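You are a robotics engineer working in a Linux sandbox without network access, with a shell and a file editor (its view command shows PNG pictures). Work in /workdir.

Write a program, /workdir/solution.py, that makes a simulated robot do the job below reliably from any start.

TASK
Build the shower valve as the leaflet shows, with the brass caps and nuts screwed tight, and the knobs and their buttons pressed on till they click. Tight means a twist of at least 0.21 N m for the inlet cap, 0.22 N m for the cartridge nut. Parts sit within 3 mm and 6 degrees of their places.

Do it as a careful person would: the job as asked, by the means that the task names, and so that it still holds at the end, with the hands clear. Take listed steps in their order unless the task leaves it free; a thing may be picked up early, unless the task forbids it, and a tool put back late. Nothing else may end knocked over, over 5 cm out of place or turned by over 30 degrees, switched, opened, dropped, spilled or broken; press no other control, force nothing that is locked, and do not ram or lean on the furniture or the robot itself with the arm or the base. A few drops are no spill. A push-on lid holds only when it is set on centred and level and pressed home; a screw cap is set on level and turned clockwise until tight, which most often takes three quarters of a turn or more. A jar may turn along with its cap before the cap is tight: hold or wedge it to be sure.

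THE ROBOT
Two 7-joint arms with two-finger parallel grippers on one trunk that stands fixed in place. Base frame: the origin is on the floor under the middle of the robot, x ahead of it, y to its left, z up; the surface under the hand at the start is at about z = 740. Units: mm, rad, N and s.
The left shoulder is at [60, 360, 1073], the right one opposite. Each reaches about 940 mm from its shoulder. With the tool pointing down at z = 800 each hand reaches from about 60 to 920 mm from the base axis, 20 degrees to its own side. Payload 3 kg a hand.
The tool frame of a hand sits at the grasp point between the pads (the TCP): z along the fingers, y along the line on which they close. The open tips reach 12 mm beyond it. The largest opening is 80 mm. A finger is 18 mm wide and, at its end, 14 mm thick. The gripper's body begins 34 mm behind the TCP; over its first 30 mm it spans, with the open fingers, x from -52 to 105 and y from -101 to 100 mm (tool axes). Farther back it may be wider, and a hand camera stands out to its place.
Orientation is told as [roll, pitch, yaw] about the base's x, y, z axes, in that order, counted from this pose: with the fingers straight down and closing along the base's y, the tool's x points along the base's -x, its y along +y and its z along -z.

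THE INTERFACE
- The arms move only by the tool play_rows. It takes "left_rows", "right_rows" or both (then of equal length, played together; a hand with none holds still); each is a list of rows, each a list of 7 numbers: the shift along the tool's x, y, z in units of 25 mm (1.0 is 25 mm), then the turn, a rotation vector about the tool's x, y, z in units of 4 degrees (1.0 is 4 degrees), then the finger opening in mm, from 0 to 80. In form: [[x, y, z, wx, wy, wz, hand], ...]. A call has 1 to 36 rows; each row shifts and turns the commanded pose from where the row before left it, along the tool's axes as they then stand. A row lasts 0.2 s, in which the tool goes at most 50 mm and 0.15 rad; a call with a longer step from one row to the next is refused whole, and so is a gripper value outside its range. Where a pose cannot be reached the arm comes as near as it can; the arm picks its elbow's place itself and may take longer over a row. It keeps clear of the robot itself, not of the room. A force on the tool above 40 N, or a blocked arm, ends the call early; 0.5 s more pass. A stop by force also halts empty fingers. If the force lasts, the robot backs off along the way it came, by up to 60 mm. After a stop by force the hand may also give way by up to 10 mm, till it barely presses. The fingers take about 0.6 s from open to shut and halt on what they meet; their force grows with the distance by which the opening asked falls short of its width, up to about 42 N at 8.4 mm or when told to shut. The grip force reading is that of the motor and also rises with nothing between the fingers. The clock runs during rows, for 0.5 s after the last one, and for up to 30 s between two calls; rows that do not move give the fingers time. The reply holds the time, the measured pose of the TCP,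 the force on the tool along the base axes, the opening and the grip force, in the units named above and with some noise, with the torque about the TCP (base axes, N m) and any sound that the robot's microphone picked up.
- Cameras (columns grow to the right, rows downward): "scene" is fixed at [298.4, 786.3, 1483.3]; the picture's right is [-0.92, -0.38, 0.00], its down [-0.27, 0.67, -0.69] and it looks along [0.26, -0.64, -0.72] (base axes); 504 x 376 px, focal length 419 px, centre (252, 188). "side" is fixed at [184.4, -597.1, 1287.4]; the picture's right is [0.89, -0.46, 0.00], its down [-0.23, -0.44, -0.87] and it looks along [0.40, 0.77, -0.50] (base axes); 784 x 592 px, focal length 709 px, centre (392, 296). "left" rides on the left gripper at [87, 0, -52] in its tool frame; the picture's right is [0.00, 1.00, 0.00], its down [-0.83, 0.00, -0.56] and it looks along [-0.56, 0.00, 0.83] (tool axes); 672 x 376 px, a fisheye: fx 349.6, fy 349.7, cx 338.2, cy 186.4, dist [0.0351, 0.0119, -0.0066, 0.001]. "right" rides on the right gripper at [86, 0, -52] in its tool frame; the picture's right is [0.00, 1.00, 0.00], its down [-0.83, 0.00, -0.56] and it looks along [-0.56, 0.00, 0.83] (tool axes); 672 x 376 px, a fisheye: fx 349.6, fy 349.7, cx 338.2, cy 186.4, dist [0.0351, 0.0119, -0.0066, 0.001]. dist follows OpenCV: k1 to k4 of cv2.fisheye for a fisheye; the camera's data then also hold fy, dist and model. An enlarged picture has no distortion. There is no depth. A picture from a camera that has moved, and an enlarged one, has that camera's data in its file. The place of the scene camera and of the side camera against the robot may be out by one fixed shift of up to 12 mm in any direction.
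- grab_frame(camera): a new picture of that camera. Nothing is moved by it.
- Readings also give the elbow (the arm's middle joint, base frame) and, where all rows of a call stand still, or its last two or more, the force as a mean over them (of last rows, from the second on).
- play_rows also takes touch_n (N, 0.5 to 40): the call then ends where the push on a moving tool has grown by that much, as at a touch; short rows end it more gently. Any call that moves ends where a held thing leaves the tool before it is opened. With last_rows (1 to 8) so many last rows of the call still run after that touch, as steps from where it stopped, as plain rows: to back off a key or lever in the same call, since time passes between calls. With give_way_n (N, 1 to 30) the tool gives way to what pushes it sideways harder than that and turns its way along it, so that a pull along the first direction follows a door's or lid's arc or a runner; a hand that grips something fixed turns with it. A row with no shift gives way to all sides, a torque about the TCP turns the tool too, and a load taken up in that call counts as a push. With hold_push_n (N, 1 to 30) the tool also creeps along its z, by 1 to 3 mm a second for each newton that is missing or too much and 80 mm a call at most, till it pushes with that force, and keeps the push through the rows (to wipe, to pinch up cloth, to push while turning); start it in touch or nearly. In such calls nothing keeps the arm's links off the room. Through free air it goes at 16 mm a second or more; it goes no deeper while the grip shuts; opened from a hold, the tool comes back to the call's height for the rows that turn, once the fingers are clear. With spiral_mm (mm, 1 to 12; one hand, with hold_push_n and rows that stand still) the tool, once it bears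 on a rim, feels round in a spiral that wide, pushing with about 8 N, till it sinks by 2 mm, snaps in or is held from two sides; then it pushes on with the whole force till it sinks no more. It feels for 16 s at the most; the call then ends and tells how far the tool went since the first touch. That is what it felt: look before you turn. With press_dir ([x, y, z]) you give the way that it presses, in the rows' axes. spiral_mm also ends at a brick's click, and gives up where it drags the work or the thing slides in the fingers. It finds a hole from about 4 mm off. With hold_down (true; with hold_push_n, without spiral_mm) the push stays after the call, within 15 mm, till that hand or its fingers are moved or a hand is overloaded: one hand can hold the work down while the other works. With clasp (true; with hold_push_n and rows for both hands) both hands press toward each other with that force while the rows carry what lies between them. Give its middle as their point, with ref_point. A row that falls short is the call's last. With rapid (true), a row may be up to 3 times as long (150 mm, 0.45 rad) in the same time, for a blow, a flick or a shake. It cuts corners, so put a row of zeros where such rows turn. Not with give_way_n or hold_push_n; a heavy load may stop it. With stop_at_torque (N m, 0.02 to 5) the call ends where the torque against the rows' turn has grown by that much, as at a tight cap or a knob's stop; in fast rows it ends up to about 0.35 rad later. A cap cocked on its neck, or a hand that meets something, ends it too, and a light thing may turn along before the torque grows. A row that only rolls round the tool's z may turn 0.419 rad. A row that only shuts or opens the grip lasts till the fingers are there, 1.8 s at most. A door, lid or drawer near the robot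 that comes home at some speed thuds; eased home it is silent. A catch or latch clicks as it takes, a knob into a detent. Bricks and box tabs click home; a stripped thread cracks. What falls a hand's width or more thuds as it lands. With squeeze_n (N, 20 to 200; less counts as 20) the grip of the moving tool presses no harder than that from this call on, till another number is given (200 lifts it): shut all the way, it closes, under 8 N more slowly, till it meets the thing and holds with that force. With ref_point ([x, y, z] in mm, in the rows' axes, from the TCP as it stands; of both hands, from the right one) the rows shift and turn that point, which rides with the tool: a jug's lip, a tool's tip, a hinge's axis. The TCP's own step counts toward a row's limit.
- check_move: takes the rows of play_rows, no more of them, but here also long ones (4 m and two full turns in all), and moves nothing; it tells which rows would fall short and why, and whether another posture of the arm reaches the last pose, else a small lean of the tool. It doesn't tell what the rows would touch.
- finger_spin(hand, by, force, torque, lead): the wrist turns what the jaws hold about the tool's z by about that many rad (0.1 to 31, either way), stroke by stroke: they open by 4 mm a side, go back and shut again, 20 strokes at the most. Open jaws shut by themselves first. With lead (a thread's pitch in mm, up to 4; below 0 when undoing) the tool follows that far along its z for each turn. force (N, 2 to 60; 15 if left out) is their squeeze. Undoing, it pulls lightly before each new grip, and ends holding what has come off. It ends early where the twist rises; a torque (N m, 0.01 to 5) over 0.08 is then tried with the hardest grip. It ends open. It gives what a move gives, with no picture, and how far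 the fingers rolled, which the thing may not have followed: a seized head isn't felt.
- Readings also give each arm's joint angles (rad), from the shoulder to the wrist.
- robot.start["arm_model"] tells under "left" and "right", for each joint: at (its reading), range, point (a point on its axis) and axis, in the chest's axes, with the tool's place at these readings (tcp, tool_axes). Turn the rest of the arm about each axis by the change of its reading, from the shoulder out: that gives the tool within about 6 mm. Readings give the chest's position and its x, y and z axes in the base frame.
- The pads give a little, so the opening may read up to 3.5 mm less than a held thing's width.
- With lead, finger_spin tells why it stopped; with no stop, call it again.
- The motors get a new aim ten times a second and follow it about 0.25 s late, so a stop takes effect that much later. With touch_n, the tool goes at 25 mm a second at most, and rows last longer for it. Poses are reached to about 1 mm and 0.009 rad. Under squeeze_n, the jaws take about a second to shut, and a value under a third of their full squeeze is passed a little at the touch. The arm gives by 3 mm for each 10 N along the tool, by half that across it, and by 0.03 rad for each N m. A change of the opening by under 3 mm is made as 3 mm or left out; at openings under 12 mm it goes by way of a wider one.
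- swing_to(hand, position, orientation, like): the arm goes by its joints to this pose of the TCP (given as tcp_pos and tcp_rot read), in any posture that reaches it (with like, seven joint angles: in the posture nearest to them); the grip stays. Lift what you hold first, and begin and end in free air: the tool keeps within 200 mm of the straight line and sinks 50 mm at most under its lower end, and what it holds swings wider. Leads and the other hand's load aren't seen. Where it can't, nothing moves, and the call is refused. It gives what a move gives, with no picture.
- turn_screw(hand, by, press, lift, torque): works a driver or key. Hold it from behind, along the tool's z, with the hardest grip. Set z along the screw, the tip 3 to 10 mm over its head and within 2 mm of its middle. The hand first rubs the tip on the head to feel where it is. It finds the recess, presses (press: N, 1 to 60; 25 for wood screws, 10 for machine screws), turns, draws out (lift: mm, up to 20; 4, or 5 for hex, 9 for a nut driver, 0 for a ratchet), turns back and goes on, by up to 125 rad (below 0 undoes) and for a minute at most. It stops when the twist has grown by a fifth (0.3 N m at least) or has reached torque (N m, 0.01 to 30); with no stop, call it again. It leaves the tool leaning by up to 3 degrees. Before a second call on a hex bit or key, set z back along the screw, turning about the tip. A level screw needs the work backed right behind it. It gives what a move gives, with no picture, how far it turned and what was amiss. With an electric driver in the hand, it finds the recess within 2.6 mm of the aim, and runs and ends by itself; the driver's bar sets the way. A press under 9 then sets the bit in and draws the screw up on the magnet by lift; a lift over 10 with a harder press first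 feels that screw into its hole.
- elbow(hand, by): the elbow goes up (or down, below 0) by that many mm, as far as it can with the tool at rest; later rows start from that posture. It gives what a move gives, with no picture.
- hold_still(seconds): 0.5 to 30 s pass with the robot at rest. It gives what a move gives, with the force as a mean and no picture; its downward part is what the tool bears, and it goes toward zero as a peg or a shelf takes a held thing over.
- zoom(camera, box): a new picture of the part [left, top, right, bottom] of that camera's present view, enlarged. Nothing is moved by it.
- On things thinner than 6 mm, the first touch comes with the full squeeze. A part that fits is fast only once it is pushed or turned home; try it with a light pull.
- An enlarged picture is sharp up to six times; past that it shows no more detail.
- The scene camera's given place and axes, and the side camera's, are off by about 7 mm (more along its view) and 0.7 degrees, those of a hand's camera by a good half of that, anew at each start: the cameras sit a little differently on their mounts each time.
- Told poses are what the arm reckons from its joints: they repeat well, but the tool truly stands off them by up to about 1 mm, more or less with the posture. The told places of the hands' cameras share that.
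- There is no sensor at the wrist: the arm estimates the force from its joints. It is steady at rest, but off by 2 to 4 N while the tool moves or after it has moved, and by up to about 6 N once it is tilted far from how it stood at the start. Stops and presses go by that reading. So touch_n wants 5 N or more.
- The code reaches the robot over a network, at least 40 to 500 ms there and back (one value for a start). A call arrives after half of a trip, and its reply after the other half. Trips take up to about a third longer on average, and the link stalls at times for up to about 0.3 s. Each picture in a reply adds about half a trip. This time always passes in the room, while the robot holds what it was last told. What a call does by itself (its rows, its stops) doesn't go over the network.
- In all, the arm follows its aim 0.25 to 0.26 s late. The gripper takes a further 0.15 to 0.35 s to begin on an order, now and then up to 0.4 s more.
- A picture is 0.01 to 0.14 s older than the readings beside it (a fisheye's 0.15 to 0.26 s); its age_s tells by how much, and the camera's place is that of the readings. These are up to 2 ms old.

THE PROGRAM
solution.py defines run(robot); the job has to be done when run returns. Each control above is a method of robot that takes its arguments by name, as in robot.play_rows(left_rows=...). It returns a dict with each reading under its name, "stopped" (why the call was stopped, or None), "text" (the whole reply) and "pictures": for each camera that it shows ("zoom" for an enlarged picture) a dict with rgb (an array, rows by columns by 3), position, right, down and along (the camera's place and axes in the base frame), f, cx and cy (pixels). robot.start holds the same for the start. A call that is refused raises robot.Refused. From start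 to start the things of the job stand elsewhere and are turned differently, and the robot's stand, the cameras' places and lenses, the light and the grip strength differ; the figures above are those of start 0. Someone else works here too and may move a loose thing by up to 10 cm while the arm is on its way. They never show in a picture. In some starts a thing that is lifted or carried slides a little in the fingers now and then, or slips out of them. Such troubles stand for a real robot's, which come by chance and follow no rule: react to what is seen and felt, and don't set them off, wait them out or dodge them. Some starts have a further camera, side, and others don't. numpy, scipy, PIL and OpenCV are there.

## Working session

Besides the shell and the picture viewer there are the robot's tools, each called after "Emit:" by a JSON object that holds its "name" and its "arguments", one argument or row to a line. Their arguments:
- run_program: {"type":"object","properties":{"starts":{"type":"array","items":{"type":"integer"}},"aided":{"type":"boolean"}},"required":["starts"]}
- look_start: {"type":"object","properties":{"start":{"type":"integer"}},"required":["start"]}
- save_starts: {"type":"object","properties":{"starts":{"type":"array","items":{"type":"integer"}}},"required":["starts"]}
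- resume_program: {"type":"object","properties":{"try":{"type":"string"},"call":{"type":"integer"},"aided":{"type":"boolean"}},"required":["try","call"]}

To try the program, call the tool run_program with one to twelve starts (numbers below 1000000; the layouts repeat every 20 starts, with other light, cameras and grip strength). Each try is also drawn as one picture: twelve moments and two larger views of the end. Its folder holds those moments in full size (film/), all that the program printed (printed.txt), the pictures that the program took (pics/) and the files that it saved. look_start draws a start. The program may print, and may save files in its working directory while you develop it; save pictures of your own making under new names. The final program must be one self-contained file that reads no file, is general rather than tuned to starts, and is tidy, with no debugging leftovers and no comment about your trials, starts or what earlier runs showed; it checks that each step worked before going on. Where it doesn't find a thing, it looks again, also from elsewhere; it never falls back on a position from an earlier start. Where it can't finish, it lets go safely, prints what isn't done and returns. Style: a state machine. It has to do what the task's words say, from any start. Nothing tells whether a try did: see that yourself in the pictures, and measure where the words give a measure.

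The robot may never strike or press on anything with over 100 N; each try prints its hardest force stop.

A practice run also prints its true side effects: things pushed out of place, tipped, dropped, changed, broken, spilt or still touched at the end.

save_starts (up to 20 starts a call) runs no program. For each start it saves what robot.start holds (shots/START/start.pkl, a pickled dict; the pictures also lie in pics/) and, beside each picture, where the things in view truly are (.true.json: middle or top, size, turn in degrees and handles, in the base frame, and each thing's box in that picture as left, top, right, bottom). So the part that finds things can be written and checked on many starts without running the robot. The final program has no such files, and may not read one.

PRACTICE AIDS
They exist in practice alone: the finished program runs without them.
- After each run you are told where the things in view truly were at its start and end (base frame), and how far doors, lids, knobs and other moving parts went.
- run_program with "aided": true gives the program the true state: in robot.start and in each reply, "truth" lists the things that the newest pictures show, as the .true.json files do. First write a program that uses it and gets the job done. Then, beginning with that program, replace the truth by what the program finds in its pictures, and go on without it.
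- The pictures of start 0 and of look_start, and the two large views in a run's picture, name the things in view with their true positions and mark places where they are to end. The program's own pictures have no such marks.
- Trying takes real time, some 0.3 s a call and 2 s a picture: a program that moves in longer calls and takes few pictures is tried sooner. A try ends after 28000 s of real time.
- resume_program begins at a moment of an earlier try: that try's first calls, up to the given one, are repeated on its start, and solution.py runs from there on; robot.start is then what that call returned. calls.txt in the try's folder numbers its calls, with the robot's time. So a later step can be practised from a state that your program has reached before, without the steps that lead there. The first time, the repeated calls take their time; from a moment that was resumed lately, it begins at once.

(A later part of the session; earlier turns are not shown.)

```bash
cd /workdir && cat src/a_model.py src/c_arm.py
```

```text
"""Builds the shower valve of the leaflet with two arms, their hand cameras and their sense of touch.

Lengths are in mm and angles in rad. Heights of parts count from their own foot, seats from the table.
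"""
from dataclasses import dataclass, replace
from enum import Enum, auto
from functools import lru_cache
from itertools import chain, islice, product

import cv2
import numpy as np
from scipy.optimize import least_squares
from scipy.spatial.transform import Rotation
from scipy.stats import theilslopes

TABLE = 740.0


# ---------------------------------------------------------------- the parts and the leaflet

class Fixing(Enum):
    LAID = auto()
    PRESSED = auto()
    CLICKED = auto()
    SCREWED = auto()


@dataclass(frozen=True)
class Kind:
    """A sort of part: how it looks and how it is taken and fitted."""
    name: str
    radius: float
    height: float
    circles: tuple      # (radius, height) of the edges that show from above
    underside: tuple    # those that show from below, if it can stand upside down and then looks different
    rims: tuple         # those that show from the side, from the foot up
    patches: tuple      # (inner radius, outer radius, height, colour) of the top faces, the body's colour first
    grip_width: float   # width between the pads
    grip_at: float      # height of the finger tips
    fixing: Fixing
    entered: float      # with its foot below this it has not landed on a rim
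    seat: float         # height of its foot once it is fitted
    straddle: float = 0.0   # opening with which the finger tips reach its top past the stem
    slant: float = 0.0      # about how far its axis rises towards its top when it lies on its side

    @property
    def middle(self):
        """The height of its middle; a cartridge's thin stem does not count."""
        return min(self.height / 2, 22.0)


CHECK_VALVE = Kind(
    "check valve", 8, 21, circles=((8.05, 20), (7.0, 21), (4.97, 21)), underside=((8.1, 3.2), (7.1, 0)),
    rims=((7, 0), (8.1, 3.2), (8, 5.3), (8, 20)), patches=((6, 7.5, 21, "grey"), (0, 3.5, 21, "green")),
    grip_width=15.8, grip_at=11, fixing=Fixing.LAID, entered=48, seat=40)
STRAINER = Kind(
    "gauze strainer", 11.2, 15, circles=((10.85, 13.5), (9.32, 15)), underside=((11.2, 0), (8.3, 1)),
    rims=((11, 0), (10.9, 3.1), (10.8, 13.5)), patches=((0, 9.5, 15, "grey"),),
    grip_width=22, grip_at=3, fixing=Fixing.LAID, entered=55, seat=52)
CAP = Kind(
    "inlet cap", 15.4, 27, circles=((14.56, 27),), underside=((15.4, 0), (13.4, 0), (12.4, 1.2)),
    rims=((15.2, 0), (15.2, 24), (14.56, 27)), patches=((0, 13.5, 27, "brass"),),
    grip_width=30.6, grip_at=10, fixing=Fixing.SCREWED, entered=51, seat=43)
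THERMOSTAT = Kind(
    "thermostat cartridge", 13.4, 64, circles=((13.54, 26.8), (9.03, 37), (3.4, 64)), underside=(),
    rims=((10.6, 0.5), (11.1, 23.9), (13.2, 24), (13.2, 26.4), (9, 26.8), (9, 38), (4.4, 38.5), (4.4, 64)),
    patches=((9, 12, 27, "red"), (0, 3, 64, "grey")),
    grip_width=18, grip_at=28.7, fixing=Fixing.PRESSED, entered=54.5, seat=32)
FLOW_CARTRIDGE = replace(THERMOSTAT, name="flow cartridge", patches=((9, 12, 27, "blue"), (0, 3, 64, "grey")))
NUT = Kind(
    "cartridge nut", 19, 17, circles=((18.26, 17), (9.57, 17)), underside=((18.8, 0), (16.4, 0), (15.4, 1.2)),
    rims=((18.9, 0), (19, 13.3), (18.7, 17)), patches=((11, 17, 17, "brass"),),
    grip_width=37.6, grip_at=8, fixing=Fixing.SCREWED, entered=54, seat=46, straddle=22)
SLEEVE = Kind(
    "chrome sleeve", 25, 40, circles=((22.0, 38.6), (20.6, 40), (5.25, 40)), underside=((25, 0.5), (21, 0), (19.6, 1.6)),
    rims=((25, 0), (25, 32), (22, 32.1), (22, 38.6)), patches=((7, 19, 40, "grey"),),
    grip_width=49.2, grip_at=19, fixing=Fixing.LAID, entered=44, seat=40, straddle=16)
PLATE = Kind(
    "trim plate", 29, 5, circles=(), underside=(), rims=(), patches=(),
    grip_width=58, grip_at=-6, fixing=Fixing.LAID, entered=74, seat=70)
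STOP_RING = Kind(
    "stop ring", 13, 9.5, circles=((12.45, 9.5), (6.18, 9.5), (4.9, 8.3)), underside=(),
    rims=((12.9, 0), (12.9, 9.5)), patches=((6.5, 11, 9.5, "brass"),),
    grip_width=25.5, grip_at=2, fixing=Fixing.LAID, entered=85, seat=80, straddle=14)
BLACK_KNOB = Kind(
    "black knob", 21, 26, circles=((19.5, 26), (9.36, 26), (8.35, 25)), underside=((20.7, 0), (15, 0), (13.8, 1.3)),
    rims=((20.9, 0), (20.9, 24.6), (19.7, 26)), patches=((11, 18, 26, "black"),),
    grip_width=41.5, grip_at=10, fixing=Fixing.CLICKED, entered=88, seat=81)
CHROME_KNOB = replace(BLACK_KNOB, name="chrome knob", patches=((11, 18, 26, "grey"),))
RED_BUTTON = Kind(
    "red knob button", 12, 15, circles=((12.05, 13.2), (10.42, 15)), underside=((12.1, 6.5), (8, 1), (7, 0)),
    rims=((8, 0.5), (8, 6.4), (12, 6.5), (12, 14)), patches=((0, 10, 15, "red"),),
    grip_width=23.7, grip_at=7.5, fixing=Fixing.CLICKED, entered=104, seat=100.5, slant=0.2)
BLUE_BUTTON = replace(RED_BUTTON, name="blue knob button", patches=((0, 10, 15, "blue"),))

PORTS = {"HOT": 98.0, "TEMP": 36.0, "MIDDLE": 0.0, "FLOW": -36.0, "COLD": -98.0}   # along the valve

LEAFLET = (
    (CHECK_VALVE, "HOT"), (CHECK_VALVE, "COLD"), (STRAINER, "HOT"), (STRAINER, "COLD"),
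    (CAP, "HOT"), (CAP, "COLD"), (THERMOSTAT, "TEMP"), (FLOW_CARTRIDGE, "FLOW"),
    (NUT, "TEMP"), (NUT, "FLOW"), (SLEEVE, "TEMP"), (SLEEVE, "FLOW"), (PLATE, "MIDDLE"),
    (STOP_RING, "TEMP"), (BLACK_KNOB, "TEMP"), (CHROME_KNOB, "FLOW"),
    (RED_BUTTON, "TEMP"), (BLUE_BUTTON, "FLOW"),
)

BASE_HALF, BODY_HALF, BODY_TOP = (50.0, 140.0), (26.2, 116.1), 40.0
LABEL_OFFSET, LABEL_TOP = -37.05, 14.6
LABEL_HALF = {"HOT": (6.2, 17.15), "TEMP": (7.2, 22.2), "FLOW": (7.2, 22.2), "COLD": (6.2, 17.15)}
INLET_CIRCLES, SOCKET_CIRCLES = ((8.5, 50.8), (9.7, 52), (11.3, 52)), ((11.45, 54.8), (12.65, 56), (14.25, 56))
PLATE_HALF, PLATE_HOLE, PLATE_REST = (29.0, 124.0), ((22.9, 4.2), (23.8, 5)), 12.0


def turn_z(angle):
    c, s = np.cos(angle), np.sin(angle)
    return np.array([[c, -s, 0], [s, c, 0], [0, 0, 1.0]])


def on_table(places, height=0.0):
    """The points at a height over one or more places."""
    places = np.asarray(places, float)[..., :2]
    return np.concatenate([places, np.full_like(places[..., :1], TABLE + height)], axis=-1)


def outline(circles, count=48):
    """Points on level circles round the z axis, and the tangents there."""
    a = (np.arange(count) + 0.5) * 2 * np.pi / count
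    points = [np.column_stack([r * np.cos(a), r * np.sin(a), np.full(count, z)]) for r, z in circles]
    tangent = np.column_stack([-np.sin(a), np.cos(a), np.zeros(count)])
    return np.vstack(points), np.tile(tangent, (len(circles), 1))


def rectangle(half, height):
    """Points on a level rectangle round the z axis, and the tangents there."""
    xs, ys = (np.linspace(1.5 - h, h - 1.5, int(2 * np.sqrt(2 * h))) for h in half)
    points = [(x, side * half[1], height) for side in (1, -1) for x in xs]
    points += [(side * half[0], y, height) for side in (1, -1) for y in ys]
    return np.array(points), np.repeat(np.eye(3)[:2], [2 * len(xs), 2 * len(ys)], axis=0)


def placed(shape, origin, yaw=0.0):
    return shape[0] @ turn_z(yaw).T + origin, shape[1] @ turn_z(yaw).T


def joined(shapes):
    return tuple(np.vstack(part) for part in zip(*shapes))


def valve_outline(open_ports):
    """The edges of the body, of the labels and of the ports that still lie open, in the valve's own axes."""
    labels = [placed(rectangle(half, LABEL_TOP), [LABEL_OFFSET, PORTS[name], 0]) for name, half in LABEL_HALF.items()]
    ports = [placed(outline(INLET_CIRCLES if name in ("HOT", "COLD") else SOCKET_CIRCLES, 24), [0, PORTS[name], 0])
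             for name in open_ports]
    return joined([rectangle(BODY_HALF, BODY_TOP)] + labels + ports)


UPRIGHT, LYING, INVERTED = 0.0, np.pi / 2, np.pi


@dataclass(eq=False)
class Thing:
    """A part in the room. Its foot is the point under its middle; lying, its top points the way of its yaw."""
    kind: Kind
    foot: np.ndarray
    yaw: float = 0.0
    tilt: float = UPRIGHT
    slant: float = 0.0

    @property
    def axes(self):
        return Rotation.from_euler("yz", [self.tilt - self.slant, self.yaw]).as_matrix()

    @property
    def middle(self):
        return self.foot + [0, 0, self.kind.radius if self.tilt == LYING else self.kind.middle]

    def resembles(self, others):
        """Whether one of some other things is of its kind, at its place, and upright or tipped like it."""
        return any(other.kind is self.kind and (other.tilt == UPRIGHT) == (self.tilt == UPRIGHT)
                   and np.linalg.norm(other.foot - self.foot) < 10 for other in others)

    def place(self, shape):
        """An outline in the part's own axes, brought into the room."""
        return (shape[0] - [0, 0, self.kind.middle]) @ self.axes.T + self.middle, shape[1] @ self.axes.T

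    def edges(self, eye):
        """The outline that shows from a point above it, in its own axes."""
        if self.tilt != LYING:
            return part_outline(self.kind) if self.tilt == UPRIGHT else outline(self.kind.underside)
        x, y, _ = self.axes.T @ (eye - self.middle)
        points, tangents = outline(self.kind.rims, 32)
        facing = points @ [x, y, 0] > 0
        radii, heights = np.transpose(self.kind.rims)
        flanks = [(side * y * np.interp(z, heights, radii), -side * x * np.interp(z, heights, radii), z)
                  for z in np.linspace(heights[0] + 0.5, heights[-1] - 0.5, 16) for side in np.array([1, -1]) / np.hypot(x, y)]
        return joined([(points[facing], tangents[facing]), (flanks, [(0, 0, 1)] * len(flanks))])

    def hull(self):
        """Points all round it."""
        heights = 0, self.kind.height
        return self.place(joined([rectangle(PLATE_HALF, z) for z in heights]) if self.kind is PLATE
                          else outline([(self.kind.radius, z) for z in heights], 12))[0]


def part_outline(kind):
    """The edges of a part that show from above, in its own axes."""
    if kind is not PLATE:
        return outline(kind.circles)
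    holes = [placed(outline(PLATE_HOLE, 24), [0, PORTS[name], 0]) for name in ("TEMP", "FLOW")]
    return joined(holes + [rectangle(PLATE_HALF, kind.height)])

# ---------------------------------------------------------------- the arms

TIP = 12.2                                  # the finger tips beyond the TCP
TRAVEL = TABLE + 175                        # at this TCP height a held part clears the whole valve
TOUCH = 8.0                                 # the push in N that counts as a touch
GIVE = 0.3                                  # mm for each N along the tool, and half of it across
UPPER_ARM, FOREARM = 326.6, 392.8
DOWN = np.diag([-1.0, 1.0, -1.0])
GAZE = CAMERA_AT + 200 * np.array([-np.sin(0.227), 0, np.cos(0.227)])   # a thing here is seen almost from straight above


class Setback(Exception):
    """A step did not go as planned."""


class Collision(Setback):
    """An arm met something where there should have been free air."""


@dataclass(frozen=True, eq=False)
class Pose:
    """A pose of the TCP. The yaw counts on past half a turn; a positive pitch lifts the camera's side."""
    position: np.ndarray
    yaw: float
    pitch: float = 0.0

    @property
    def axes(self):
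        return turn_z(self.yaw) @ DOWN @ Rotation.from_rotvec([0, self.pitch, 0]).as_matrix()

    @staticmethod
    def placing(local, point, yaw, pitch=0.0):
        """The pose that brings a point given in tool axes to a point of the room."""
        return Pose(point - Pose(np.zeros(3), yaw, pitch).axes @ local, yaw, pitch)

    def at_height(self, z):
        return Pose(np.array([*self.position[:2], z]), self.yaw, self.pitch)

    def raised(self, by):
        return self.at_height(self.position[2] + by)

    def toward(self, other, share):
        return Pose(self.position + share * (other.position - self.position),
                    self.yaw + share * (other.yaw - self.yaw), self.pitch + share * (other.pitch - self.pitch))


def nearest_turn(angle, near, period=2 * np.pi):
    return angle + period * np.round((near - angle) / period)


class Arm:
    """One arm with its hand and camera. It keeps track of the pose that was last commanded."""

    def __init__(self, robot, side):
        self.robot, self.side = robot, side
        self.sign = 1 if side == "left" else -1
        self.shoulder = np.array([60.0, 360.0 * self.sign, 1073.0])
        self.lens = robot.start["pictures"][side]
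        self.mat = None                     # the mat's colour in this camera
        self.mount = np.zeros(6)            # how far the camera is shifted and turned on its mount
        self.home = Pose(np.array([450.0, 600.0 * self.sign, 1050.0]), 0.0)     # out of the other arm's way
        self.ready = Pose(np.array([600.0, 300.0 * self.sign, 1050.0]), 0.0)    # high over the table
        self.sounds = ""
        self.read(robot.start)
        self.opening = min(80.0, self.width)
        self.pose, self.axes = self.measured, self.measured_axes
        self.adrift = True                  # the commanded pose is known only as well as it was measured

    def read(self, reply):
        position = np.array(reply[f"{self.side}_tcp_pos"], float)
        self.measured_axes = Rotation.from_euler("xyz", reply[f"{self.side}_tcp_rot"]).as_matrix() @ DOWN
        self.joints = reply[f"{self.side}_joint angles"]
        self.width = reply[f"{self.side}_grip_width"]
        self.force = np.array(reply[f"{self.side}_wrist_force"], float)
        self.sounds += "".join(line for line in reply.get("text", "").splitlines() if line.startswith("heard"))
        x, y, z = self.measured_axes.T
        yaw = nearest_turn(np.arctan2(-y[0], y[1]), self.bearing(position) + self.sign * self.joints[6])
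        self.measured = Pose(position, yaw, np.arctan2(x[2], -z[2]))

    def bearing(self, position):
        return np.arctan2(position[1] - self.shoulder[1], position[0] - self.shoulder[0])

    def yaw_range(self, position):
        """The yaws that the wrist reaches with ease at a place."""
        middle = self.bearing(position) - 0.79 * self.sign
        return middle - 2.5, middle + 2.5

    def wrist(self, pose):
        """Where the wrist is, from the shoulder."""
        along = pose.axes[:, 2]
        out = pose.position - 207 * along - self.shoulder
        across = out - (out @ along) * along
        return out - 88 * across / np.linalg.norm(across)

    def forearm(self, pose):
        """Two points on the low end of the forearm."""
        wrist = self.wrist(pose)
        return self.shoulder + wrist + [[0, 0, 0], [*-100 * wrist[:2] / np.linalg.norm(wrist[:2]), 45]]

    def lean(self, pose):
        """How far the fingers point away from the shoulder, and how far to one side."""
        outward, sideways, _ = pose.axes[:, 2] @ turn_z(self.bearing(pose.position))
        return outward, abs(sideways)

    def stretch(self, pose):
        """The distance from the shoulder to the wrist; the arm is folded at 213 and straight at 719."""
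        return np.linalg.norm(self.wrist(pose))

    def posture(self, pose):
        """Joint angles near those that reach a pose with the elbow up, where it is clear of the room."""
        wrist = self.wrist(pose)
        bearing, span = np.arctan2(wrist[1], wrist[0]), np.clip(np.linalg.norm(wrist), 213, 719)
        shoulder = (np.arctan2(np.hypot(*wrist[:2]), wrist[2]) - 0.255
                    - np.arccos((UPPER_ARM ** 2 + span ** 2 - FOREARM ** 2) / (2 * UPPER_ARM * span)))
        elbow = 0.467 + np.arccos((span ** 2 - UPPER_ARM ** 2 - FOREARM ** 2) / (2 * UPPER_ARM * FOREARM))
        return [float(angle) for angle in (-self.sign * bearing, shoulder, 0, elbow, 0, np.pi - shoulder - elbow,
                                           self.sign * (pose.yaw - bearing))]

    def leeway(self, *poses):
        """How far, in mm, these poses leave the joints from their ends and the hand from the trunk and the parked arm."""
        margins = []
        for pose in poses:
            stretch, (outward, sideways), (bend, roll) = self.stretch(pose), self.lean(pose), self.posture(pose)[5:]
            margins += [stretch - 220, 706 - stretch, 300 * (bend - outward + 0.35),
                        300 * (2.65 - abs(roll + 0.79) - 1.3 * sideways)]
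            back = pose.position - 207 * pose.axes[:, 2]
            margins += [390 + self.sign * pose.position[1], 390 + self.sign * back[1]]
            if abs(pose.pitch) > 0.3:
                margins.append(back[0] - 225)
        return min(margins)

    def rows(self, poses):
        position, axes, rows = self.pose.position, self.axes, []
        for pose in poses:
            turn = Rotation.from_matrix(axes.T @ pose.axes).as_rotvec()
            rows.append([float(v) for v in (*(axes.T @ (pose.position - position) / 25), *np.degrees(turn) / 4,
                                            self.opening)])
            position, axes = pose.position, pose.axes
        return rows

    def path(self, goals, step, turn):
        poses, last = [], self.pose
        for goal in goals:
            count = max(np.linalg.norm(goal.position - last.position) / step,
                        np.hypot(goal.yaw - last.yaw, goal.pitch - last.pitch) / turn)
            count = max(1, int(np.ceil(count)))
            poses += [last.toward(goal, (i + 1) / count) for i in range(count)]
            last = goal
        return poses

    def reaches(self, *goals):
        """Whether the arm can pass through these poses from where it is."""
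        if self.leeway(goals[-1]) < 0:
            return False
        reply = self.robot.check_move(**{f"{self.side}_rows": self.rows(self.path(goals, 100.0, 0.45))})
        return "fall short" not in reply["text"]

    def play(self, poses, **options):
        """Goes through poses that lie a row apart; returns why it was stopped, if it was."""
        for first in range(0, len(poses), 36):
            part, start = poses[first:first + 36], self.pose
            reply = self.robot.play_rows(**{f"{self.side}_rows": self.rows(part)}, **options)
            self.read(reply)
            stop = reply["stopped"] or ("out of reach" if "out of reach" in reply["text"] else None)
            self.adrift = self.adrift or bool(stop) or "hold_push_n" in options
            if stop and "left the tool" in stop:
                self.width = 0.0
            if stop and "row's line" in stop:
                line = part[-1].position - start.position
                self.pose = start.toward(part[-1], (self.measured.position - start.position) @ line / (line @ line))
                self.axes = self.pose.axes
            elif stop:
                self.pose, self.axes = self.measured, self.measured_axes
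            elif "hold_push_n" in options:
                self.pose = self.measured if "spiral_mm" in options else part[-1]
                self.pose = self.pose.at_height(self.measured.position[2] - GIVE * self.force[2])
                self.axes = self.pose.axes
            else:
                self.pose, self.axes = part[-1], part[-1].axes
            if stop:
                return stop
        return None

    def trouble(self, stop):
        return (Collision if "force" in stop else Setback)(f"the {self.side} arm was stopped: {stop}")

    def move(self, *goals, step=45.0, turn=0.13, rest=0):
        stop = self.play(self.path(goals, step, turn) + [goals[-1]] * rest)
        if stop:
            raise self.trouble(stop)

    def way_across(self, start, end):
        """A way that is straight, unless it has to bend round the shoulder."""
        middle = min((start.toward(end, share) for share in np.linspace(0.2, 0.8, 7)), key=self.stretch)
        out = (middle.position - self.shoulder) * [1, 1, 0]
        bend = max(0.0, min(260.0, self.stretch(start), self.stretch(end)) - self.stretch(middle))
        return [start, replace(middle, position=middle.position + 1.2 * bend * out / np.linalg.norm(out)), end]

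    def way_to(self, goal):
        """Up, across and down."""
        return self.way_across(*(pose.at_height(max(TRAVEL, pose.position[2])) for pose in (self.pose, goal))) + [goal]

    def travel(self, goal, rest=0):
        self.move(*self.way_to(goal), rest=rest)
        if rest and (np.linalg.norm(self.measured.position - goal.position) > 1.5 or abs(self.joints[2]) > 0.3):
            self.swing(goal)

    def swing(self, goal):
        """Goes through free air by the joints. The elbow is then up, and the commanded pose exactly the goal."""
        orientation = Rotation.from_matrix(goal.axes @ DOWN).as_euler("xyz")
        try:
            reply = self.robot.swing_to(hand=self.side, position=goal.position.tolist(),
                                        orientation=orientation.tolist(), like=self.posture(goal))
        except self.robot.Refused:
            self.move(*self.way_to(goal), rest=2)
            return
        self.read(reply)
        self.adrift = bool(reply["stopped"])
        self.pose, self.axes = (self.measured, self.measured_axes) if self.adrift else (goal, goal.axes)
        if self.adrift:
            raise self.trouble(reply["stopped"])

    def rise(self):
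        """Lifts the empty hand clear of everything."""
        stop = self.play(self.path([self.pose.at_height(max(TRAVEL, self.pose.position[2]))], 25.0, 0.1))
        if stop and stop != "out of reach":
            raise self.trouble(stop)
        if stop or abs(self.pose.pitch) > 0.3:
            self.swing(self.ready)
        elif self.adrift:
            self.swing(self.pose)

    def feel_down(self, z, beyond, force=TOUCH, step=2.0):
        """Goes straight down to a height and a little beyond, or till it pushes with that force.

        Returns whether it touched. As the force is only estimated, an early touch counts once it is felt twice.
        """
        touched = np.inf
        while True:
            way = self.pose.position[2] - z + beyond
            stop = self.play(self.path([self.pose.raised(-way)], max(step, way / 35), 0.1), touch_n=force)
            if stop and "force" not in stop:
                raise self.trouble(stop)
            if not stop or force > TOUCH or not z + 1.5 < self.measured.position[2] < touched - 1:
                return bool(stop)
            touched = self.measured.position[2]

    def spiral(self, width, force):
        self.play([self.pose] * 4, hold_push_n=force, spiral_mm=width)

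    def push(self, force, twist=0.0):
        """Pushes down with a force, twisting to and fro, and yields to what it last felt from the side."""
        middle = replace(self.pose, position=self.pose.position + self.force * [GIVE / 2, GIVE / 2, 0])
        turns = [replace(middle, yaw=middle.yaw + turn) for turn in (twist, -twist, 0)]
        self.play(self.path(turns, 45.0, 0.12) + [middle] * 5, hold_push_n=force)

    def roll(self, angle, step, lead=0.0, **options):
        """Turns clockwise about the upright tool axis, sinking by lead each turn; returns why it stopped."""
        goal = Pose(self.pose.position - [0, 0, lead * angle / (2 * np.pi)], self.pose.yaw - angle)
        return self.play(self.path([goal], 45.0, step), **options)

    def open(self, width):
        self.opening = min(80.0, width)
        self.play([self.pose])

    def shut(self, squeeze=200):
        """Shuts the fingers, and again if their meeting with a fixed thing stopped them."""
        self.opening = 0.0
        for _ in range(3):
            if not self.play([self.pose], squeeze_n=squeeze):
                break

    def release(self, width):
        """Stops pushing, then opens."""
        for _ in range(2):
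            if self.force[2] > 5:
                self.play([self.pose.raised(GIVE * self.force[2])])
        self.open(width)
        self.pose = self.pose.at_height(self.measured.position[2])

    def zoom(self, box):
        picture = self.robot.zoom(camera=self.side, box=[int(round(v)) for v in box])["pictures"]["zoom"]
        return View(picture, self.measured.position, self.mount, self.mat)

    def look(self, point, radius):
        """An enlarged picture of the things round a point."""
        x, y, z = CAMERA_AXES.T @ (self.measured_axes.T @ (point - self.measured.position) - CAMERA_AT)
        aside = max(np.hypot(x, y), 1e-6)
        angle = np.arctan2(aside, z)
        bent = angle * np.polyval([*self.lens["dist"][::-1], 1], angle ** 2) * self.lens["f"] / aside
        half = max(56.0, 1.1 * radius * self.lens["f"] / np.hypot(aside, z))
        half = min(half, 187.0)
        column = np.clip(self.lens["cx"] + bent * x, half, 672 - half)
        row = np.clip(self.lens["cy"] + bent * y, half, 376 - half)
        return self.zoom((column - half, row - half, column + half, row + half))

    def look_wide(self):
        """A picture of the table below and ahead of the camera, without the fingers."""
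        return self.zoom((168, 0, 508, 190))
```

```bash
cd /workdir && cat src/b_vision.py src/d_bench.py
```

```text
# ---------------------------------------------------------------- pictures

CAMERA_AT = np.array([86.5, 0.0, -52.0])    # the hand camera in tool axes
CAMERA_AXES = Rotation.from_euler("zy", [np.pi / 2, -0.5974]).as_matrix()

# Log of red/green and of blue/green against the mat's own, and the spread that is allowed.
HUES = {"mat": (0, 0, 0.13), "grey": (0.30, 0.10, 0.17), "black": (0.26, 0.13, 0.25), "brass": (0.48, -0.92, 0.42),
        "red": (1.35, 0.0, 0.5), "blue": (-0.35, 0.8, 0.42), "green": (-0.42, -0.42, 0.3)}


class View:
    """A pinhole picture and the place from where it was taken."""

    def __init__(self, picture, tcp, mount, mat):
        self.log = np.log(picture["rgb"].astype(np.float32) + 6)
        self.lens = np.array([[picture["f"], 0, picture["cx"] - 0.5], [0, picture["f"], picture["cy"] - 0.5], [0, 0, 1]])
        u, _, vt = np.linalg.svd(np.column_stack([picture["right"], picture["down"], picture["along"]]))
        self.tcp, self.tool_axes, self.mat = tcp, u @ vt @ CAMERA_AXES.T, mat
        self.remount(mount)

    def remount(self, mount):
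        """Places the camera by the shift and the turn that it has on its mount."""
        self.position = self.tcp + self.tool_axes @ (CAMERA_AT + mount[:3])
        self.axes = self.tool_axes @ Rotation.from_rotvec(mount[3:]).as_matrix() @ CAMERA_AXES

    def project(self, points):
        h = (points - self.position) @ (self.axes @ self.lens.T)
        return h[..., :2] / np.maximum(h[..., 2:], 1.0)

    def shows(self, pixels, margin=0):
        return np.all((pixels > margin) & (pixels < np.array(self.log.shape[1::-1]) - 1 - margin), axis=-1)

    def scale(self, point):
        """Pixels for each mm near a point."""
        return self.lens[0, 0] / ((point - self.position) @ self.axes[:, 2])

    @lru_cache(maxsize=6)
    def blurred(self, sigma):
        return cv2.GaussianBlur(self.log, (0, 0), sigma)

    @lru_cache(maxsize=10)
    def likeness(self, colour):
        """How much each pixel is like a colour, from 0 to 1."""
        red, green, blue = cv2.split(self.blurred(1.0) - self.mat)
        to_red, to_blue, spread = HUES[colour]
        away = ((red - green - to_red) ** 2 + (blue - green - to_blue) ** 2) / spread ** 2
        like = 1 / (1 + away ** 3)
        if colour in ("grey", "black"):
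            light = np.clip((green + 0.7) / 0.35, 0, 1)
            like = like * (light if colour == "grey" else 1 - light)
        return like.astype(np.float32)

    def amount(self, colour, pixels):
        """The mean likeness of some pixels to a colour."""
        return cv2.remap(self.likeness(colour), pixels.astype(np.float32)[None], None, cv2.INTER_LINEAR,
                         borderMode=cv2.BORDER_REPLICATE).mean()

    def flatten(self, image, grid, height):
        """An image of this view laid on the level plane at that height; NaN where it shows nothing."""
        corner = on_table(grid.low, height) - self.position
        plane = np.column_stack([[0, grid.step, 0], [grid.step, 0, 0], corner])
        return cv2.warpPerspective(image, self.lens @ self.axes.T @ plane, grid.shape[::-1],
                                   flags=cv2.INTER_LINEAR | cv2.WARP_INVERSE_MAP, borderValue=(np.nan,) * 3)

    def contrast(self, sigma, pixels, normals):
        """The strength of edges at pixels, across a normal that is given for each row of them."""
        image = self.blurred(max(1.0, round(sigma * 2) / 2))
        at, half = pixels.astype(np.float32), normals[:, None].astype(np.float32)
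        ahead, behind = (cv2.remap(image, at + s * half, None, cv2.INTER_LINEAR, borderMode=cv2.BORDER_REPLICATE)
                         for s in (1, -1))
        return np.linalg.norm(ahead - behind, axis=2) * max(1.0, sigma)

    def edge_frame(self, points, tangents):
        pixels = self.project(points)
        along = self.project(points + 0.01 * tangents) - pixels
        return pixels, along[:, ::-1] * [1, -1] / np.maximum(np.linalg.norm(along, axis=1, keepdims=True), 1e-9)

    def nearest_edges(self, shape, reach):
        """For each point of an outline the clearest edge near it: pixels, normals, which were found, and the scale."""
        pixels, normals = self.edge_frame(*shape)
        scale = self.scale(shape[0].mean(axis=0))
        span = max(2.0, reach * scale)
        offsets = np.arange(-span - 0.5, span + 0.6, 0.5)
        strength = self.contrast(1.0, pixels[:, None] + offsets[:, None] * normals[:, None], normals)
        before, at, after = strength[:, :-2], strength[:, 1:-1], strength[:, 2:]
        worth = ((at > before) & (at >= after) & (at > 0.05)) * np.sqrt(at) * np.exp(-(offsets[1:-1] / span) ** 2)
        best = np.arange(len(pixels)), worth.argmax(axis=1)
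        bend = np.minimum((before - 2 * at + after)[best], -1e-6)
        offset = offsets[1:-1][best[1]] + 0.25 * (before - after)[best] / bend
        return pixels + offset[:, None] * normals, normals, (worth[best] > 0) & self.shows(pixels, span + 2), scale


class Grid:
    """A rectangle of the table cut into cells; rows run along x, columns along y."""

    def __init__(self, low, high, step):
        self.low, self.step = np.array(low, float), step
        self.shape = tuple(int(n) for n in (np.array(high) - self.low) / step)

    def place(self, cells):
        return self.low + np.asarray(cells) * self.step


def shift_scores(view, points, tangents, shifts, blur):
    """How well an outline lies on the edges of a view, for each of the shifts."""
    found = view.contrast(blur * view.scale(points.mean(axis=0)), view.project(points[:, None] + shifts),
                          view.edge_frame(points, tangents)[1])
    return np.mean(found / (found + 0.15), axis=0)


def best_shift(view, points, tangents, shifts, blur):
    scores = shift_scores(view, points, tangents, shifts, blur)
    return shifts[scores.argmax()], scores.max()


def level_shifts(reach, step):
    a = np.arange(-reach, reach + step / 2, step)
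    x, y = np.meshgrid(a, a)
    return np.column_stack([x.ravel(), y.ravel(), np.zeros(x.size)])


def locate(view, shape, reach, fineness=0.1):
    """The level shift, of up to reach, that brings an outline onto a view's edges."""
    points, tangents = shape
    total, step = np.zeros(3), min(0.7, reach / 5)
    while True:
        total = total + best_shift(view, points + total, tangents, level_shifts(reach, step), max(0.12, 0.8 * step))[0]
        if step < fineness:
            return total
        reach, step = 1.5 * step, step / 3.5


def fit_edges(state, arrange, reaches, restrain=lambda state: []):
    """Adjusts a state till the (view, outline) pairs that arrange makes of it lie on the edges of these views.

    Each round looks for edges within the next of the reaches. Returns the state and the share of points on an edge.
    """
    def misfits(trial):
        across = [np.sum((view.project(shape[0]) - pixels) * normals, axis=1)[found] / scale
                  for (view, shape), (pixels, normals, found, scale) in zip(arrange(trial), edges)]
        return np.concatenate(across + [restrain(trial)])

    for reach in reaches:
        edges = [view.nearest_edges(shape, reach) for view, shape in arrange(state)]
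        count = sum(found.sum() for _, _, found, _ in edges)
        if count < 3 * len(state):
            return state, 0.0
        fit = least_squares(misfits, state, loss="cauchy", f_scale=reach / 5, x_scale="jac", max_nfev=20)
        state = fit.x
    shown = sum(view.shows(view.project(shape[0])).sum() for view, shape in arrange(state))
    return state, np.sum(np.abs(fit.fun[:count]) < 0.3) / shown


def match(view, shape, reach):
    """Like locate, on the level, with the share of the outline that then lies on edges."""
    shift, share = fit_edges(locate(view, shape, reach)[:2], lambda xy: [(view, placed(shape, [*xy, 0]))], (0.6, 0.4))
    return np.array([*shift, 0]), share


def rough_fit(view, guess, reach):
    """(fit, thing) for the shift of a guess that agrees best with the edges and the colours of a view."""
    shifts = level_shifts(reach, 0.9)
    scores = shift_scores(view, *guess.place(guess.edges(view.position)), shifts, 0.7)
    square = scores.reshape(round(np.sqrt(len(scores))), -1)
    best = peaks(square, -1)[:3] @ [len(square), 1]
    things = [replace(guess, foot=guess.foot + shifts[i]) for i in best]
    return max(((scores[i] * looks_right(view, thing), thing) for i, thing in zip(best, things)), key=lambda fit: fit[0])


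def fine_fit(view, guess):
    """(share of its outline that lies on edges, thing) for the exact place and turn of a good guess."""
    def moved(state):
        return replace(guess, foot=guess.foot + [*state[:2], 0], yaw=guess.yaw + state[2],
                       slant=guess.slant + state[3] * (guess.tilt == LYING))

    shape = guess.edges(view.position)
    reaches = (2.0, 1.0, 0.5) if guess.tilt == LYING or guess.kind is PLATE else (0.6, 0.4)
    start = np.append(locate(view, guess.place(shape), 3.5), 0.0)
    state, share = fit_edges(start, lambda s: [(view, moved(s).place(shape))], reaches, lambda s: (2, 5) * s[2:])
    return share * looks_right(view, moved(state)), moved(state)


def looks_right(view, thing):
    """From 0 to 1: whether a thing is in view, has its colours and has mat round it."""
    kind = thing.kind
    if kind is PLATE:
        return 1.0
    hull = view.project(thing.hull())
    middle, corners = hull.mean(axis=0), hull[cv2.convexHull(hull.astype(np.float32), returnPoints=False)[:, 0]]
    tests = [view.shows(hull).mean() / 0.7, view.amount("mat", middle + 1.15 * (corners - middle)) / 0.6]
    if thing.tilt == UPRIGHT:
        rings = [(outer, height, colour, 0.45) for _, outer, height, colour in kind.patches]
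    else:
        rings = [(0.7 * kind.radius, kind.middle, kind.patches[0][3], 0.2)]
    tests += [view.amount(colour, view.project(thing.place(outline([(radius, height)]))[0])) / enough
              for radius, height, colour, enough in rings]
    return min(1.0, *tests)


def recognise(view, expected):
    """How a part really stands or lies near the place where it is expected; None if no such part is there."""
    kind = expected.kind
    if kind is PLATE:
        on_end = [replace(expected, foot=on_table(expected.foot, height)) for height in (PLATE_REST, 0)]
    else:
        tilts = (UPRIGHT, INVERTED) if kind.underside else (UPRIGHT,)
        on_end = [Thing(kind, expected.foot, expected.yaw, tilt) for tilt in tilts]
    turns = np.arange(-24, 24) * np.pi / 24 if kind.rims else []
    lying = [Thing(kind, expected.foot, expected.yaw + turn, LYING, kind.slant) for turn in turns]
    for reach, enough in ((8, 0.7), (27, 0.5)):
        rough = sorted((rough_fit(view, guess, reach) for guess in lying), key=lambda fit: -fit[0])[:8]
        rough += [rough_fit(view, guess, span) for guess in on_end for span in (reach / 3, reach)]
        share, thing = max((fine_fit(view, guess) for guess in [expected] + [guess for _, guess in rough]),
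                           key=lambda fit: fit[0] + 0.04 * np.cos(fit[1].yaw - expected.yaw))
        if share > enough:
            return thing
    return None


def mat_colour(views):
    """The colour that most of the table has."""
    return np.median(np.vstack([view.log[::8, ::8].reshape(-1, 3) for view in views]), axis=0)


def ring_mean(image, inner, outer, step):
    n = int(np.ceil(outer / step))
    distance = np.hypot(*np.mgrid[-n:n + 1, -n:n + 1]) * step
    kernel = ((distance >= inner) & (distance <= outer)).astype(np.float32)
    return cv2.filter2D(np.nan_to_num(image), -1, kernel / kernel.sum())


def peaks(image, least):
    """The cells where an image has a peak, the highest first."""
    cells = np.argwhere((image > least) & (image >= cv2.dilate(image, np.ones((9, 9), np.uint8))))
    return cells[np.argsort(-image[tuple(cells.T)])]


def sightings(view, kind, grid):
    """(score, place) of everything in a view that looks like an upright part of this kind."""
    flats = [view.flatten(view.likeness(colour), grid, height) for _, _, height, colour in kind.patches]
    inner, outer, height, _ = kind.patches[0]
    match = np.min([ring_mean(flat, p[0], p[1], grid.step) for flat, p in zip(flats, kind.patches)], axis=0)
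    match -= ring_mean(flats[0], kind.radius + 2, kind.radius + 6, grid.step)
    points, tangents = outline(kind.circles, 24)
    found = []
    for cell in peaks(match, 0.2):
        foot = on_table(grid.place(cell))
        if view.shows(view.project(points + foot)).all():
            shift, fit = best_shift(view, points + foot, tangents, level_shifts(4, 0.8), 0.7)
            found.append((fit * np.sqrt(match[tuple(cell)]), (foot + shift)[:2]))
    return found


def standing(views, kind, grid):
    """(support, foot) of all that several views agree on as an upright part of this kind."""
    seen = sorted(((score, place, i) for i, view in enumerate(views) for score, place in sightings(view, kind, grid)),
                  key=lambda s: -s[0])
    while seen:
        near = [s for s in seen if np.linalg.norm(s[1] - seen[0][1]) < 11]
        seen = [s for s in seen if np.linalg.norm(s[1] - near[0][1]) >= 11]
        foot = on_table(np.median([s[1] for s in near], axis=0))
        rim = outline([(kind.radius + 4, kind.height)], 8)[0] + foot
        showing = sum(view.shows(view.project(rim)).all() for view in views)
        scores = {i: score / (1 + np.sum((place - foot[:2]) ** 2) / 16) for score, place, i in reversed(near)}
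        yield sum(scores.values()) / (max(showing, len(scores)) + 0.5), foot


def mosaic(views, colour, grid, height, masks=None, unseen=0.0):
    """The mean likeness to a colour over all views, on a level plane. Masks hold NaN for the pixels to leave out."""
    flats = np.array([view.flatten(view.likeness(colour) + mask, grid, height)
                      for view, mask in zip(views, masks or [0] * len(views))])
    count = np.isfinite(flats).sum(axis=0)
    return np.where(count > 0, np.nansum(flats, axis=0) / np.maximum(count, 1), unseen)


def changes(before, after, grid, height):
    """The cells of a level plane where a view shows something that an earlier one did not, shadows aside."""
    old, new = (np.nan_to_num(view.flatten(view.blurred(1.0), grid, height)) for view in (before, after))
    near = np.ones((5, 5), np.uint8)
    change = new - np.clip(new, cv2.erode(old, near), cv2.dilate(old, near))
    shade = cv2.medianBlur(change.mean(axis=2), 5).clip(-0.25, 0)
    bare = mosaic([after], "mat", grid, height, unseen=1.0) > 0.5
    return (np.linalg.norm(change - shade[..., None], axis=2) > 0.12) & (old[..., 0] > 0) & ~bare


def find_bar(image, grid, half):
    """Middle and turn of the blob that is most like a bar with these half sizes along x and y."""
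    mask = cv2.morphologyEx((image > 0.5).astype(np.uint8), cv2.MORPH_OPEN, np.ones((3, 3), np.uint8))
    best, misfit = None, 25.0
    for contour in cv2.findContours(mask, cv2.RETR_EXTERNAL, cv2.CHAIN_APPROX_SIMPLE)[0]:
< truncated lines 292-318 >
...e, yaw, open_ports):
    """Which points of the valve's outline a view shows; the body hides the labels from behind."""
    shape = valve_outline(open_ports)
    points = placed(shape, valve, yaw)[0]
    rays = (view.position - points) @ turn_z(yaw)
    past_body = shape[0][:, 0] + rays[:, 0] / rays[:, 2] * (BODY_TOP - LABEL_TOP) < -BODY_HALF[0] - 1
    shown = view.shows(view.project(points), 5) & (past_body | (shape[0][:, 2] > LABEL_TOP))
    return shape[0][shown], shape[1][shown]


def calibrate(views, valve, yaw):
    """Fits a camera's mount and the pose of the bare valve to views taken with that camera.

    Returns the mount, the valve's place and yaw, and the share of the valve's outline that lies on edges.
    """
    def arrange(trial):
        for view in views:
            view.remount(trial[:6])
        return [(view, placed(shape, on_table(trial[6:8]), trial[8])) for view, shape in shapes]

    def restrain(trial):
        return np.r_[trial[:3] / 10, trial[3:6] * 60]

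    def misfits(trial):
        errors = [(view.project(shape[0][::20]) - pixels).ravel() / view.scale(shape[0][0])
                  for (view, shape), pixels in zip(arrange(trial), matches)]
        return np.concatenate(errors + [restrain(trial)])

    state = np.r_[np.zeros(6), valve[:2], yaw]
    for reach in (16, 5):
        shapes = [(view, valve_edges(view, on_table(state[6:8]), state[8], LABEL_HALF)) for view in views]
        shapes = [(view, shape) for view, shape in shapes if len(shape[0]) > 120]
        matches = [view.project(shape[0][::20] + locate(view, shape, reach, 0.3)) for view, shape in arrange(state)]
        state = least_squares(misfits, state, loss="soft_l1", f_scale=0.5, x_scale="jac").x
    state, share = fit_edges(state, arrange, (2.0, 1.2, 0.7, 0.5), restrain)
    return state[:6], on_table(state[6:8]), state[8], share

# ---------------------------------------------------------------- what stands on the table

def box_points(xs, ys, zs):
    """Points on the faces of a box."""
    lines = [np.linspace(a, b, int(abs(b - a) / 7) + 2) for a, b in (xs, ys, zs)]
    points = np.stack(np.meshgrid(*lines, indexing="ij"), axis=-1)
    inside = np.zeros(points.shape[:3], bool)
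    inside[1:-1, 1:-1, 1:-1] = True
    return points[~inside]


HAND_BODY = np.vstack([box_points((-32, 32), (-102, 102), (-34, -50)), box_points((-52, 0), (-22, 22), (-44, -44)),
                       box_points((0, 94), (-22, 22), (-47, -47)), box_points((105, 105), (-22, 22), (-58, -58)),
                       box_points((-32, 32), (-102, 102), (-100, -100)), box_points((-55, 110), (-25, 25), (-90, -90)),
                       outline([(55, -115), (55, -160), (55, -205)], 16)[0]])


def finger_points(opening):
    half = opening / 2
    finger = np.vstack([box_points((-10, 10), (half, half + 15), (TIP, -8)),
                        box_points((-10, 10), (half + 4, half + 21), (-14, -20)),
                        box_points((-10, 10), (half + 4, half + 27), (-26, -34))])
    return np.vstack([finger, finger * [1, -1, 1]])


def along_sight(eye, points, height):
    """Where the lines of sight through some points pass a height."""
    return eye + (points - eye) * (TABLE + height - eye[2]) / (points[..., 2:] - eye[2])


class Bench:
    """The valve, the leaflet's board and the loose parts, as far as they are known."""

    def __init__(self):
        self.valve, self.valve_yaw = None, 0.0
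        self.board = None       # the middle of its foot, the level direction to its back, and half its width
        self.table = None       # points of the bare mat, and how far it stays bare round each
        self.rest = None        # where the plate lay on its blocks
        self.loose = []
        self.fitted = []        # (kind, port)

    def port(self, name, height=0.0):
        return self.valve + turn_z(self.valve_yaw) @ [0, PORTS[name], height]

    def stack_top(self, name):
        """The height of what stands on a port; the plate goes over all of them."""
        return max([56.0] + [kind.seat + kind.height for kind, port in self.fitted if name in (port, "MIDDLE")])

    def solids(self, without=None):
        """Upright cylinders (middle, radius, top) and boxes (middle, yaw, half sizes, top)."""
        posts = [(self.port(name), 15, 56) for name in LABEL_HALF]
        boxes = [(self.valve, self.valve_yaw, BASE_HALF, LABEL_TOP), (self.valve, self.valve_yaw, BODY_HALF, BODY_TOP),
                 (self.valve, self.valve_yaw, (12, 137), 38)]
        things = [thing for thing in self.loose if thing is not without]
        things += [Thing(kind, self.port(port, kind.seat), self.valve_yaw) for kind, port in self.fitted]
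        for thing in things:
            kind, base = thing.kind, thing.foot[2] - TABLE
            if kind is PLATE:
                boxes.append((thing.foot, thing.yaw, PLATE_HALF, base + kind.height))
            elif thing.tilt == LYING:
                middle = thing.foot + (kind.height / 2 - kind.middle) * thing.axes[:, 2]
                boxes.append((middle, thing.yaw, (kind.height / 2, kind.radius), base + 2 * kind.radius))
            elif kind in (THERMOSTAT, FLOW_CARTRIDGE):
                posts += [(thing.foot, kind.radius, base + 38), (thing.foot, 5, base + kind.height)]
            else:
                posts.append((thing.foot, kind.radius, base + kind.height))
        if self.rest and not (without and without.kind is PLATE):
            boxes.append((self.rest.foot, self.rest.yaw, (38, 98), PLATE_REST))
        return posts, boxes

    def gaps(self, points, without=None):
        """How far each point is from the nearest thing other than the table."""
        posts, boxes = self.solids(without)
        height, gaps = points[:, 2] - TABLE, np.full(len(points), 200.0)
        for middle, radius, top in posts:
            gaps = np.minimum(gaps, np.maximum(np.hypot(*(points - middle)[:, :2].T) - radius, height - top))
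        for middle, yaw, half, top in boxes:
            beyond = np.abs((points - middle) @ turn_z(yaw))[:, :2] - half
            gaps = np.minimum(gaps, np.maximum(beyond.max(axis=1), height - top))
        if self.board:
            foot, back, half = self.board
            before = 0.88 * (foot - points[:, :2]) @ back + 0.45 * height
            beside = np.abs((points[:, :2] - foot) @ [-back[1], back[0]]) - half
            gaps = np.minimum(gaps, np.maximum(np.maximum(before, beside), height - 270))
        return gaps

    def clearance(self, pose, opening, without=None):
        """The least gap between the hand and anything but the part that it is to take."""
        body = pose.position + HAND_BODY @ pose.axes.T
        fingers = pose.position + finger_points(opening) @ pose.axes.T
        if body[:, 2].min() < TABLE + 2.5:
            return 0.0
        return min(self.gaps(body, without).min(), self.gaps(fingers, without).min() + 2)

    def spares(self, arm, pose):
        """Whether the forearm keeps off the table and all that is on it."""
        points = arm.forearm(pose)
        return min(self.gaps(points).min(), points[0, 2] - TABLE) > 100

    def skim(self, arm, poses, load, lowest):
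        """The poses of a way, each raised till the arm and its load (points in tool axes) pass over all things."""
        def clear(pose):
            gap = min(self.clearance(pose, arm.width), self.gaps(pose.position + load @ pose.axes.T).min())
            return gap >= 9 and self.spares(arm, pose)

        heights = []
        for pose in poses:
            pose = pose.at_height(TABLE + lowest + max((load @ -pose.axes[2]).max(), 15))
            while pose.position[2] < TRAVEL and not clear(pose):
                pose = pose.raised(3)
            heights.append(pose.position[2])
        apart = np.abs(np.subtract.outer(np.arange(len(poses)), np.arange(len(poses))))
        heights = np.max(np.array(heights) - 34 * np.maximum(apart - 1, 0), axis=1)
        return [pose.at_height(height) for pose, height in zip(poses, heights)]

    def survey_valve(self, views, grid):
        """Finds the valve; returns whether it was found."""
        body = find_bar(mosaic(views, "brass", grid, BODY_TOP), grid, BODY_HALF)
        if body is None:
            return False
        self.valve, red = on_table(body[0]), mosaic(views, "red", grid, LABEL_TOP)

        def hot_label(yaw):
            label = self.valve + turn_z(yaw) @ [LABEL_OFFSET, PORTS["HOT"], 0]
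            row, column = np.rint((label[:2] - grid.low) / grid.step).astype(int)
            return red[row - 4:row + 5, column - 8:column + 9].sum()

        self.valve_yaw = max((body[1], body[1] + np.pi), key=hot_label)
        return True

    def survey_table(self, views, grid):
        """Finds where the mat lies bare, and the board behind the valve."""
        mat = mosaic(views, "mat", grid, 0)
        room = cv2.distanceTransform(np.pad(mat > 0.3, 1).astype(np.uint8), cv2.DIST_L2, 5)[1:-1:14, 1:-1:14] * grid.step
        self.table = grid.place(np.argwhere(room > 0) * 14), room[room > 0]
        seen = np.any([np.isfinite(view.flatten(view.likeness("mat"), grid, 0)) for view in views], axis=0)
        behind = np.abs(grid.low[0] + grid.step * np.arange(len(mat)) - self.valve[0] - 260) < 160
        self.board = find_board(((mat < 0.2) & seen & behind[:, None]).astype(np.uint8), grid)

    def neighbours(self, thing):
        """The small parts that stand within a hand's breadth of a thing, the nearest first."""
        def gap(other):
            return np.linalg.norm(other.foot - thing.foot) - other.kind.radius - thing.kind.radius

        return sorted((other for other in self.loose if other is not thing and other.kind is not PLATE and gap(other) < 40),
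                      key=gap)

    def free_spots(self, near, room):
        """Places with that much bare mat round them, the nearest first."""
        spots = on_table(self.table[0][self.table[1] > room])
        spots = spots[self.gaps(spots) > room]
        return spots[np.argsort(np.linalg.norm(spots - near, axis=1))]

    def bypasses(self, start, end, room):
        """Places to go by between two others; first those whose way is short and leads over bare mat, not over things."""
        start, end = on_table(start), on_table(end)
        places = np.vstack([start, self.free_spots((start + end) / 2, room)[:150]])
        burden = 0.0
        for place in (start, end):
            over = self.gaps(np.linspace(place, places, 25).reshape(-1, 3)).reshape(25, -1) < room
            burden += np.linalg.norm(places - place, axis=1) * (1 + 5 * over.mean(axis=0))
        return places[np.argsort(burden)]

    def forget(self, views):
        """Strikes off the small parts whose places are in full view, so that they are looked for afresh."""
        def in_view(thing):
            rim = outline([(thing.kind.radius + 10, thing.kind.height)], 8)[0] + thing.foot
            return sum(view.shows(view.project(rim)).all() for view in views) >= 2

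        self.loose = [thing for thing in self.loose if thing.kind is PLATE or not in_view(thing)]

    def survey_parts(self, views, grid, wanted, ruled_out=()):
        """Adds to the loose parts those of the wanted kinds that several views agree on as standing upright."""
        small = [kind for kind in wanted if kind is not PLATE]
        bar = PLATE in wanted and find_bar(mosaic(views, "grey", grid, PLATE_REST + PLATE.height), grid, PLATE_HALF)
        if bar:
            self.loose.append(Thing(PLATE, on_table(bar[0], PLATE_REST), bar[1]))
            self.rest = self.rest or self.loose[-1]
        found = [(support, Thing(kind, foot)) for kind in dict.fromkeys(small) for support, foot in standing(views, kind, grid)]
        for support, thing in sorted(found, key=lambda found: -found[0]):
            if support > 0.3 and thing.kind in small and self.has_room(thing) and not thing.resembles(ruled_out):
                self.loose.append(thing)
                small.remove(thing.kind)

    def has_room(self, thing):
        return self.gaps(thing.foot[None])[0] > min(thing.kind.radius - 8, 4)

    def silhouettes(self, view):
        """An image that is NaN where a view shows a known thing, and 0 elsewhere."""
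        posts, boxes = self.solids()
        prisms = [(outline([(radius + 2, 0)], 12)[0] + middle, top) for middle, radius, top in posts]
        prisms += [(placed(rectangle(np.add(half, 2), 0), middle, yaw)[0], top) for middle, yaw, half, top in boxes]
        image = np.zeros(view.log.shape[:2], np.float32)
        for points, top in prisms:
            pixels = view.project(np.vstack([on_table(points), on_table(points, top)]))
            cv2.fillConvexPoly(image, cv2.convexHull(pixels.clip(-5000, 5000).astype(np.int32)), np.nan)
        return image

    def suspects(self, views, grid, wanted, ruled_out=()):
        """Guesses at tipped or hemmed-in parts: patches of their colour and size that no known thing accounts for."""
        masks, found = [self.silhouettes(view) for view in views], []
        for kind in dict.fromkeys(kind for kind in wanted if kind is not PLATE):
            colour = mosaic(views, kind.patches[0][3], grid, kind.radius, masks)
            mat = mosaic(views, "mat", grid, kind.radius, masks, unseen=0.9)
            fit = (ring_mean(colour, 0, 0.9 * kind.radius, grid.step)
                   * ring_mean(mat, 1.4 * kind.radius + 4, 1.4 * kind.radius + 12, grid.step) ** 2)
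            guesses = (Thing(kind, on_table(grid.place(cell)), tilt=LYING) for cell in peaks(fit, 0.2))
            found += [guess for guess in guesses if self.has_room(guess) and not guess.resembles(ruled_out)][:3]
        return found

    def backing(self, eye, points):
        """The heights at which the lines of sight through some points meet the valve or the mat."""
        heights = np.arange(110.0, -1, -2)
        rays = along_sight(eye, points[:, None], heights[:, None])
        return heights[((self.gaps(rays.reshape(-1, 3)).reshape(len(points), -1) <= 0) | (heights == 0)).argmax(axis=1)]

    def intruder(self, before, after, kind):
        """The places covered by a part that has come to lie on or against the valve between two views, if one has."""
        grid = Grid(self.valve[:2] - (100, 190), self.valve[:2] + (100, 190), 0.5)
        changed = changes(before, after, grid, BODY_TOP)
        cells = on_table(grid.place(np.argwhere(changed)), BODY_TOP)
        for peak in peaks(ring_mean(changed.astype(np.float32), 0, kind.radius, grid.step), 0.15):
            cover = cells[np.linalg.norm(cells[:, :2] - grid.place(peak), axis=1) < np.hypot(kind.radius, kind.middle) + 3]
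            base = np.percentile(self.backing(after.position, cover[::10]), 65)
            cover = along_sight(after.position, cover, base + (kind.radius + kind.middle) / 2)
            if all(np.hypot(*(thing.foot - cover.mean(axis=0))[:2]) > thing.kind.radius + 5 for thing in self.loose):
                return cover
        return None
```

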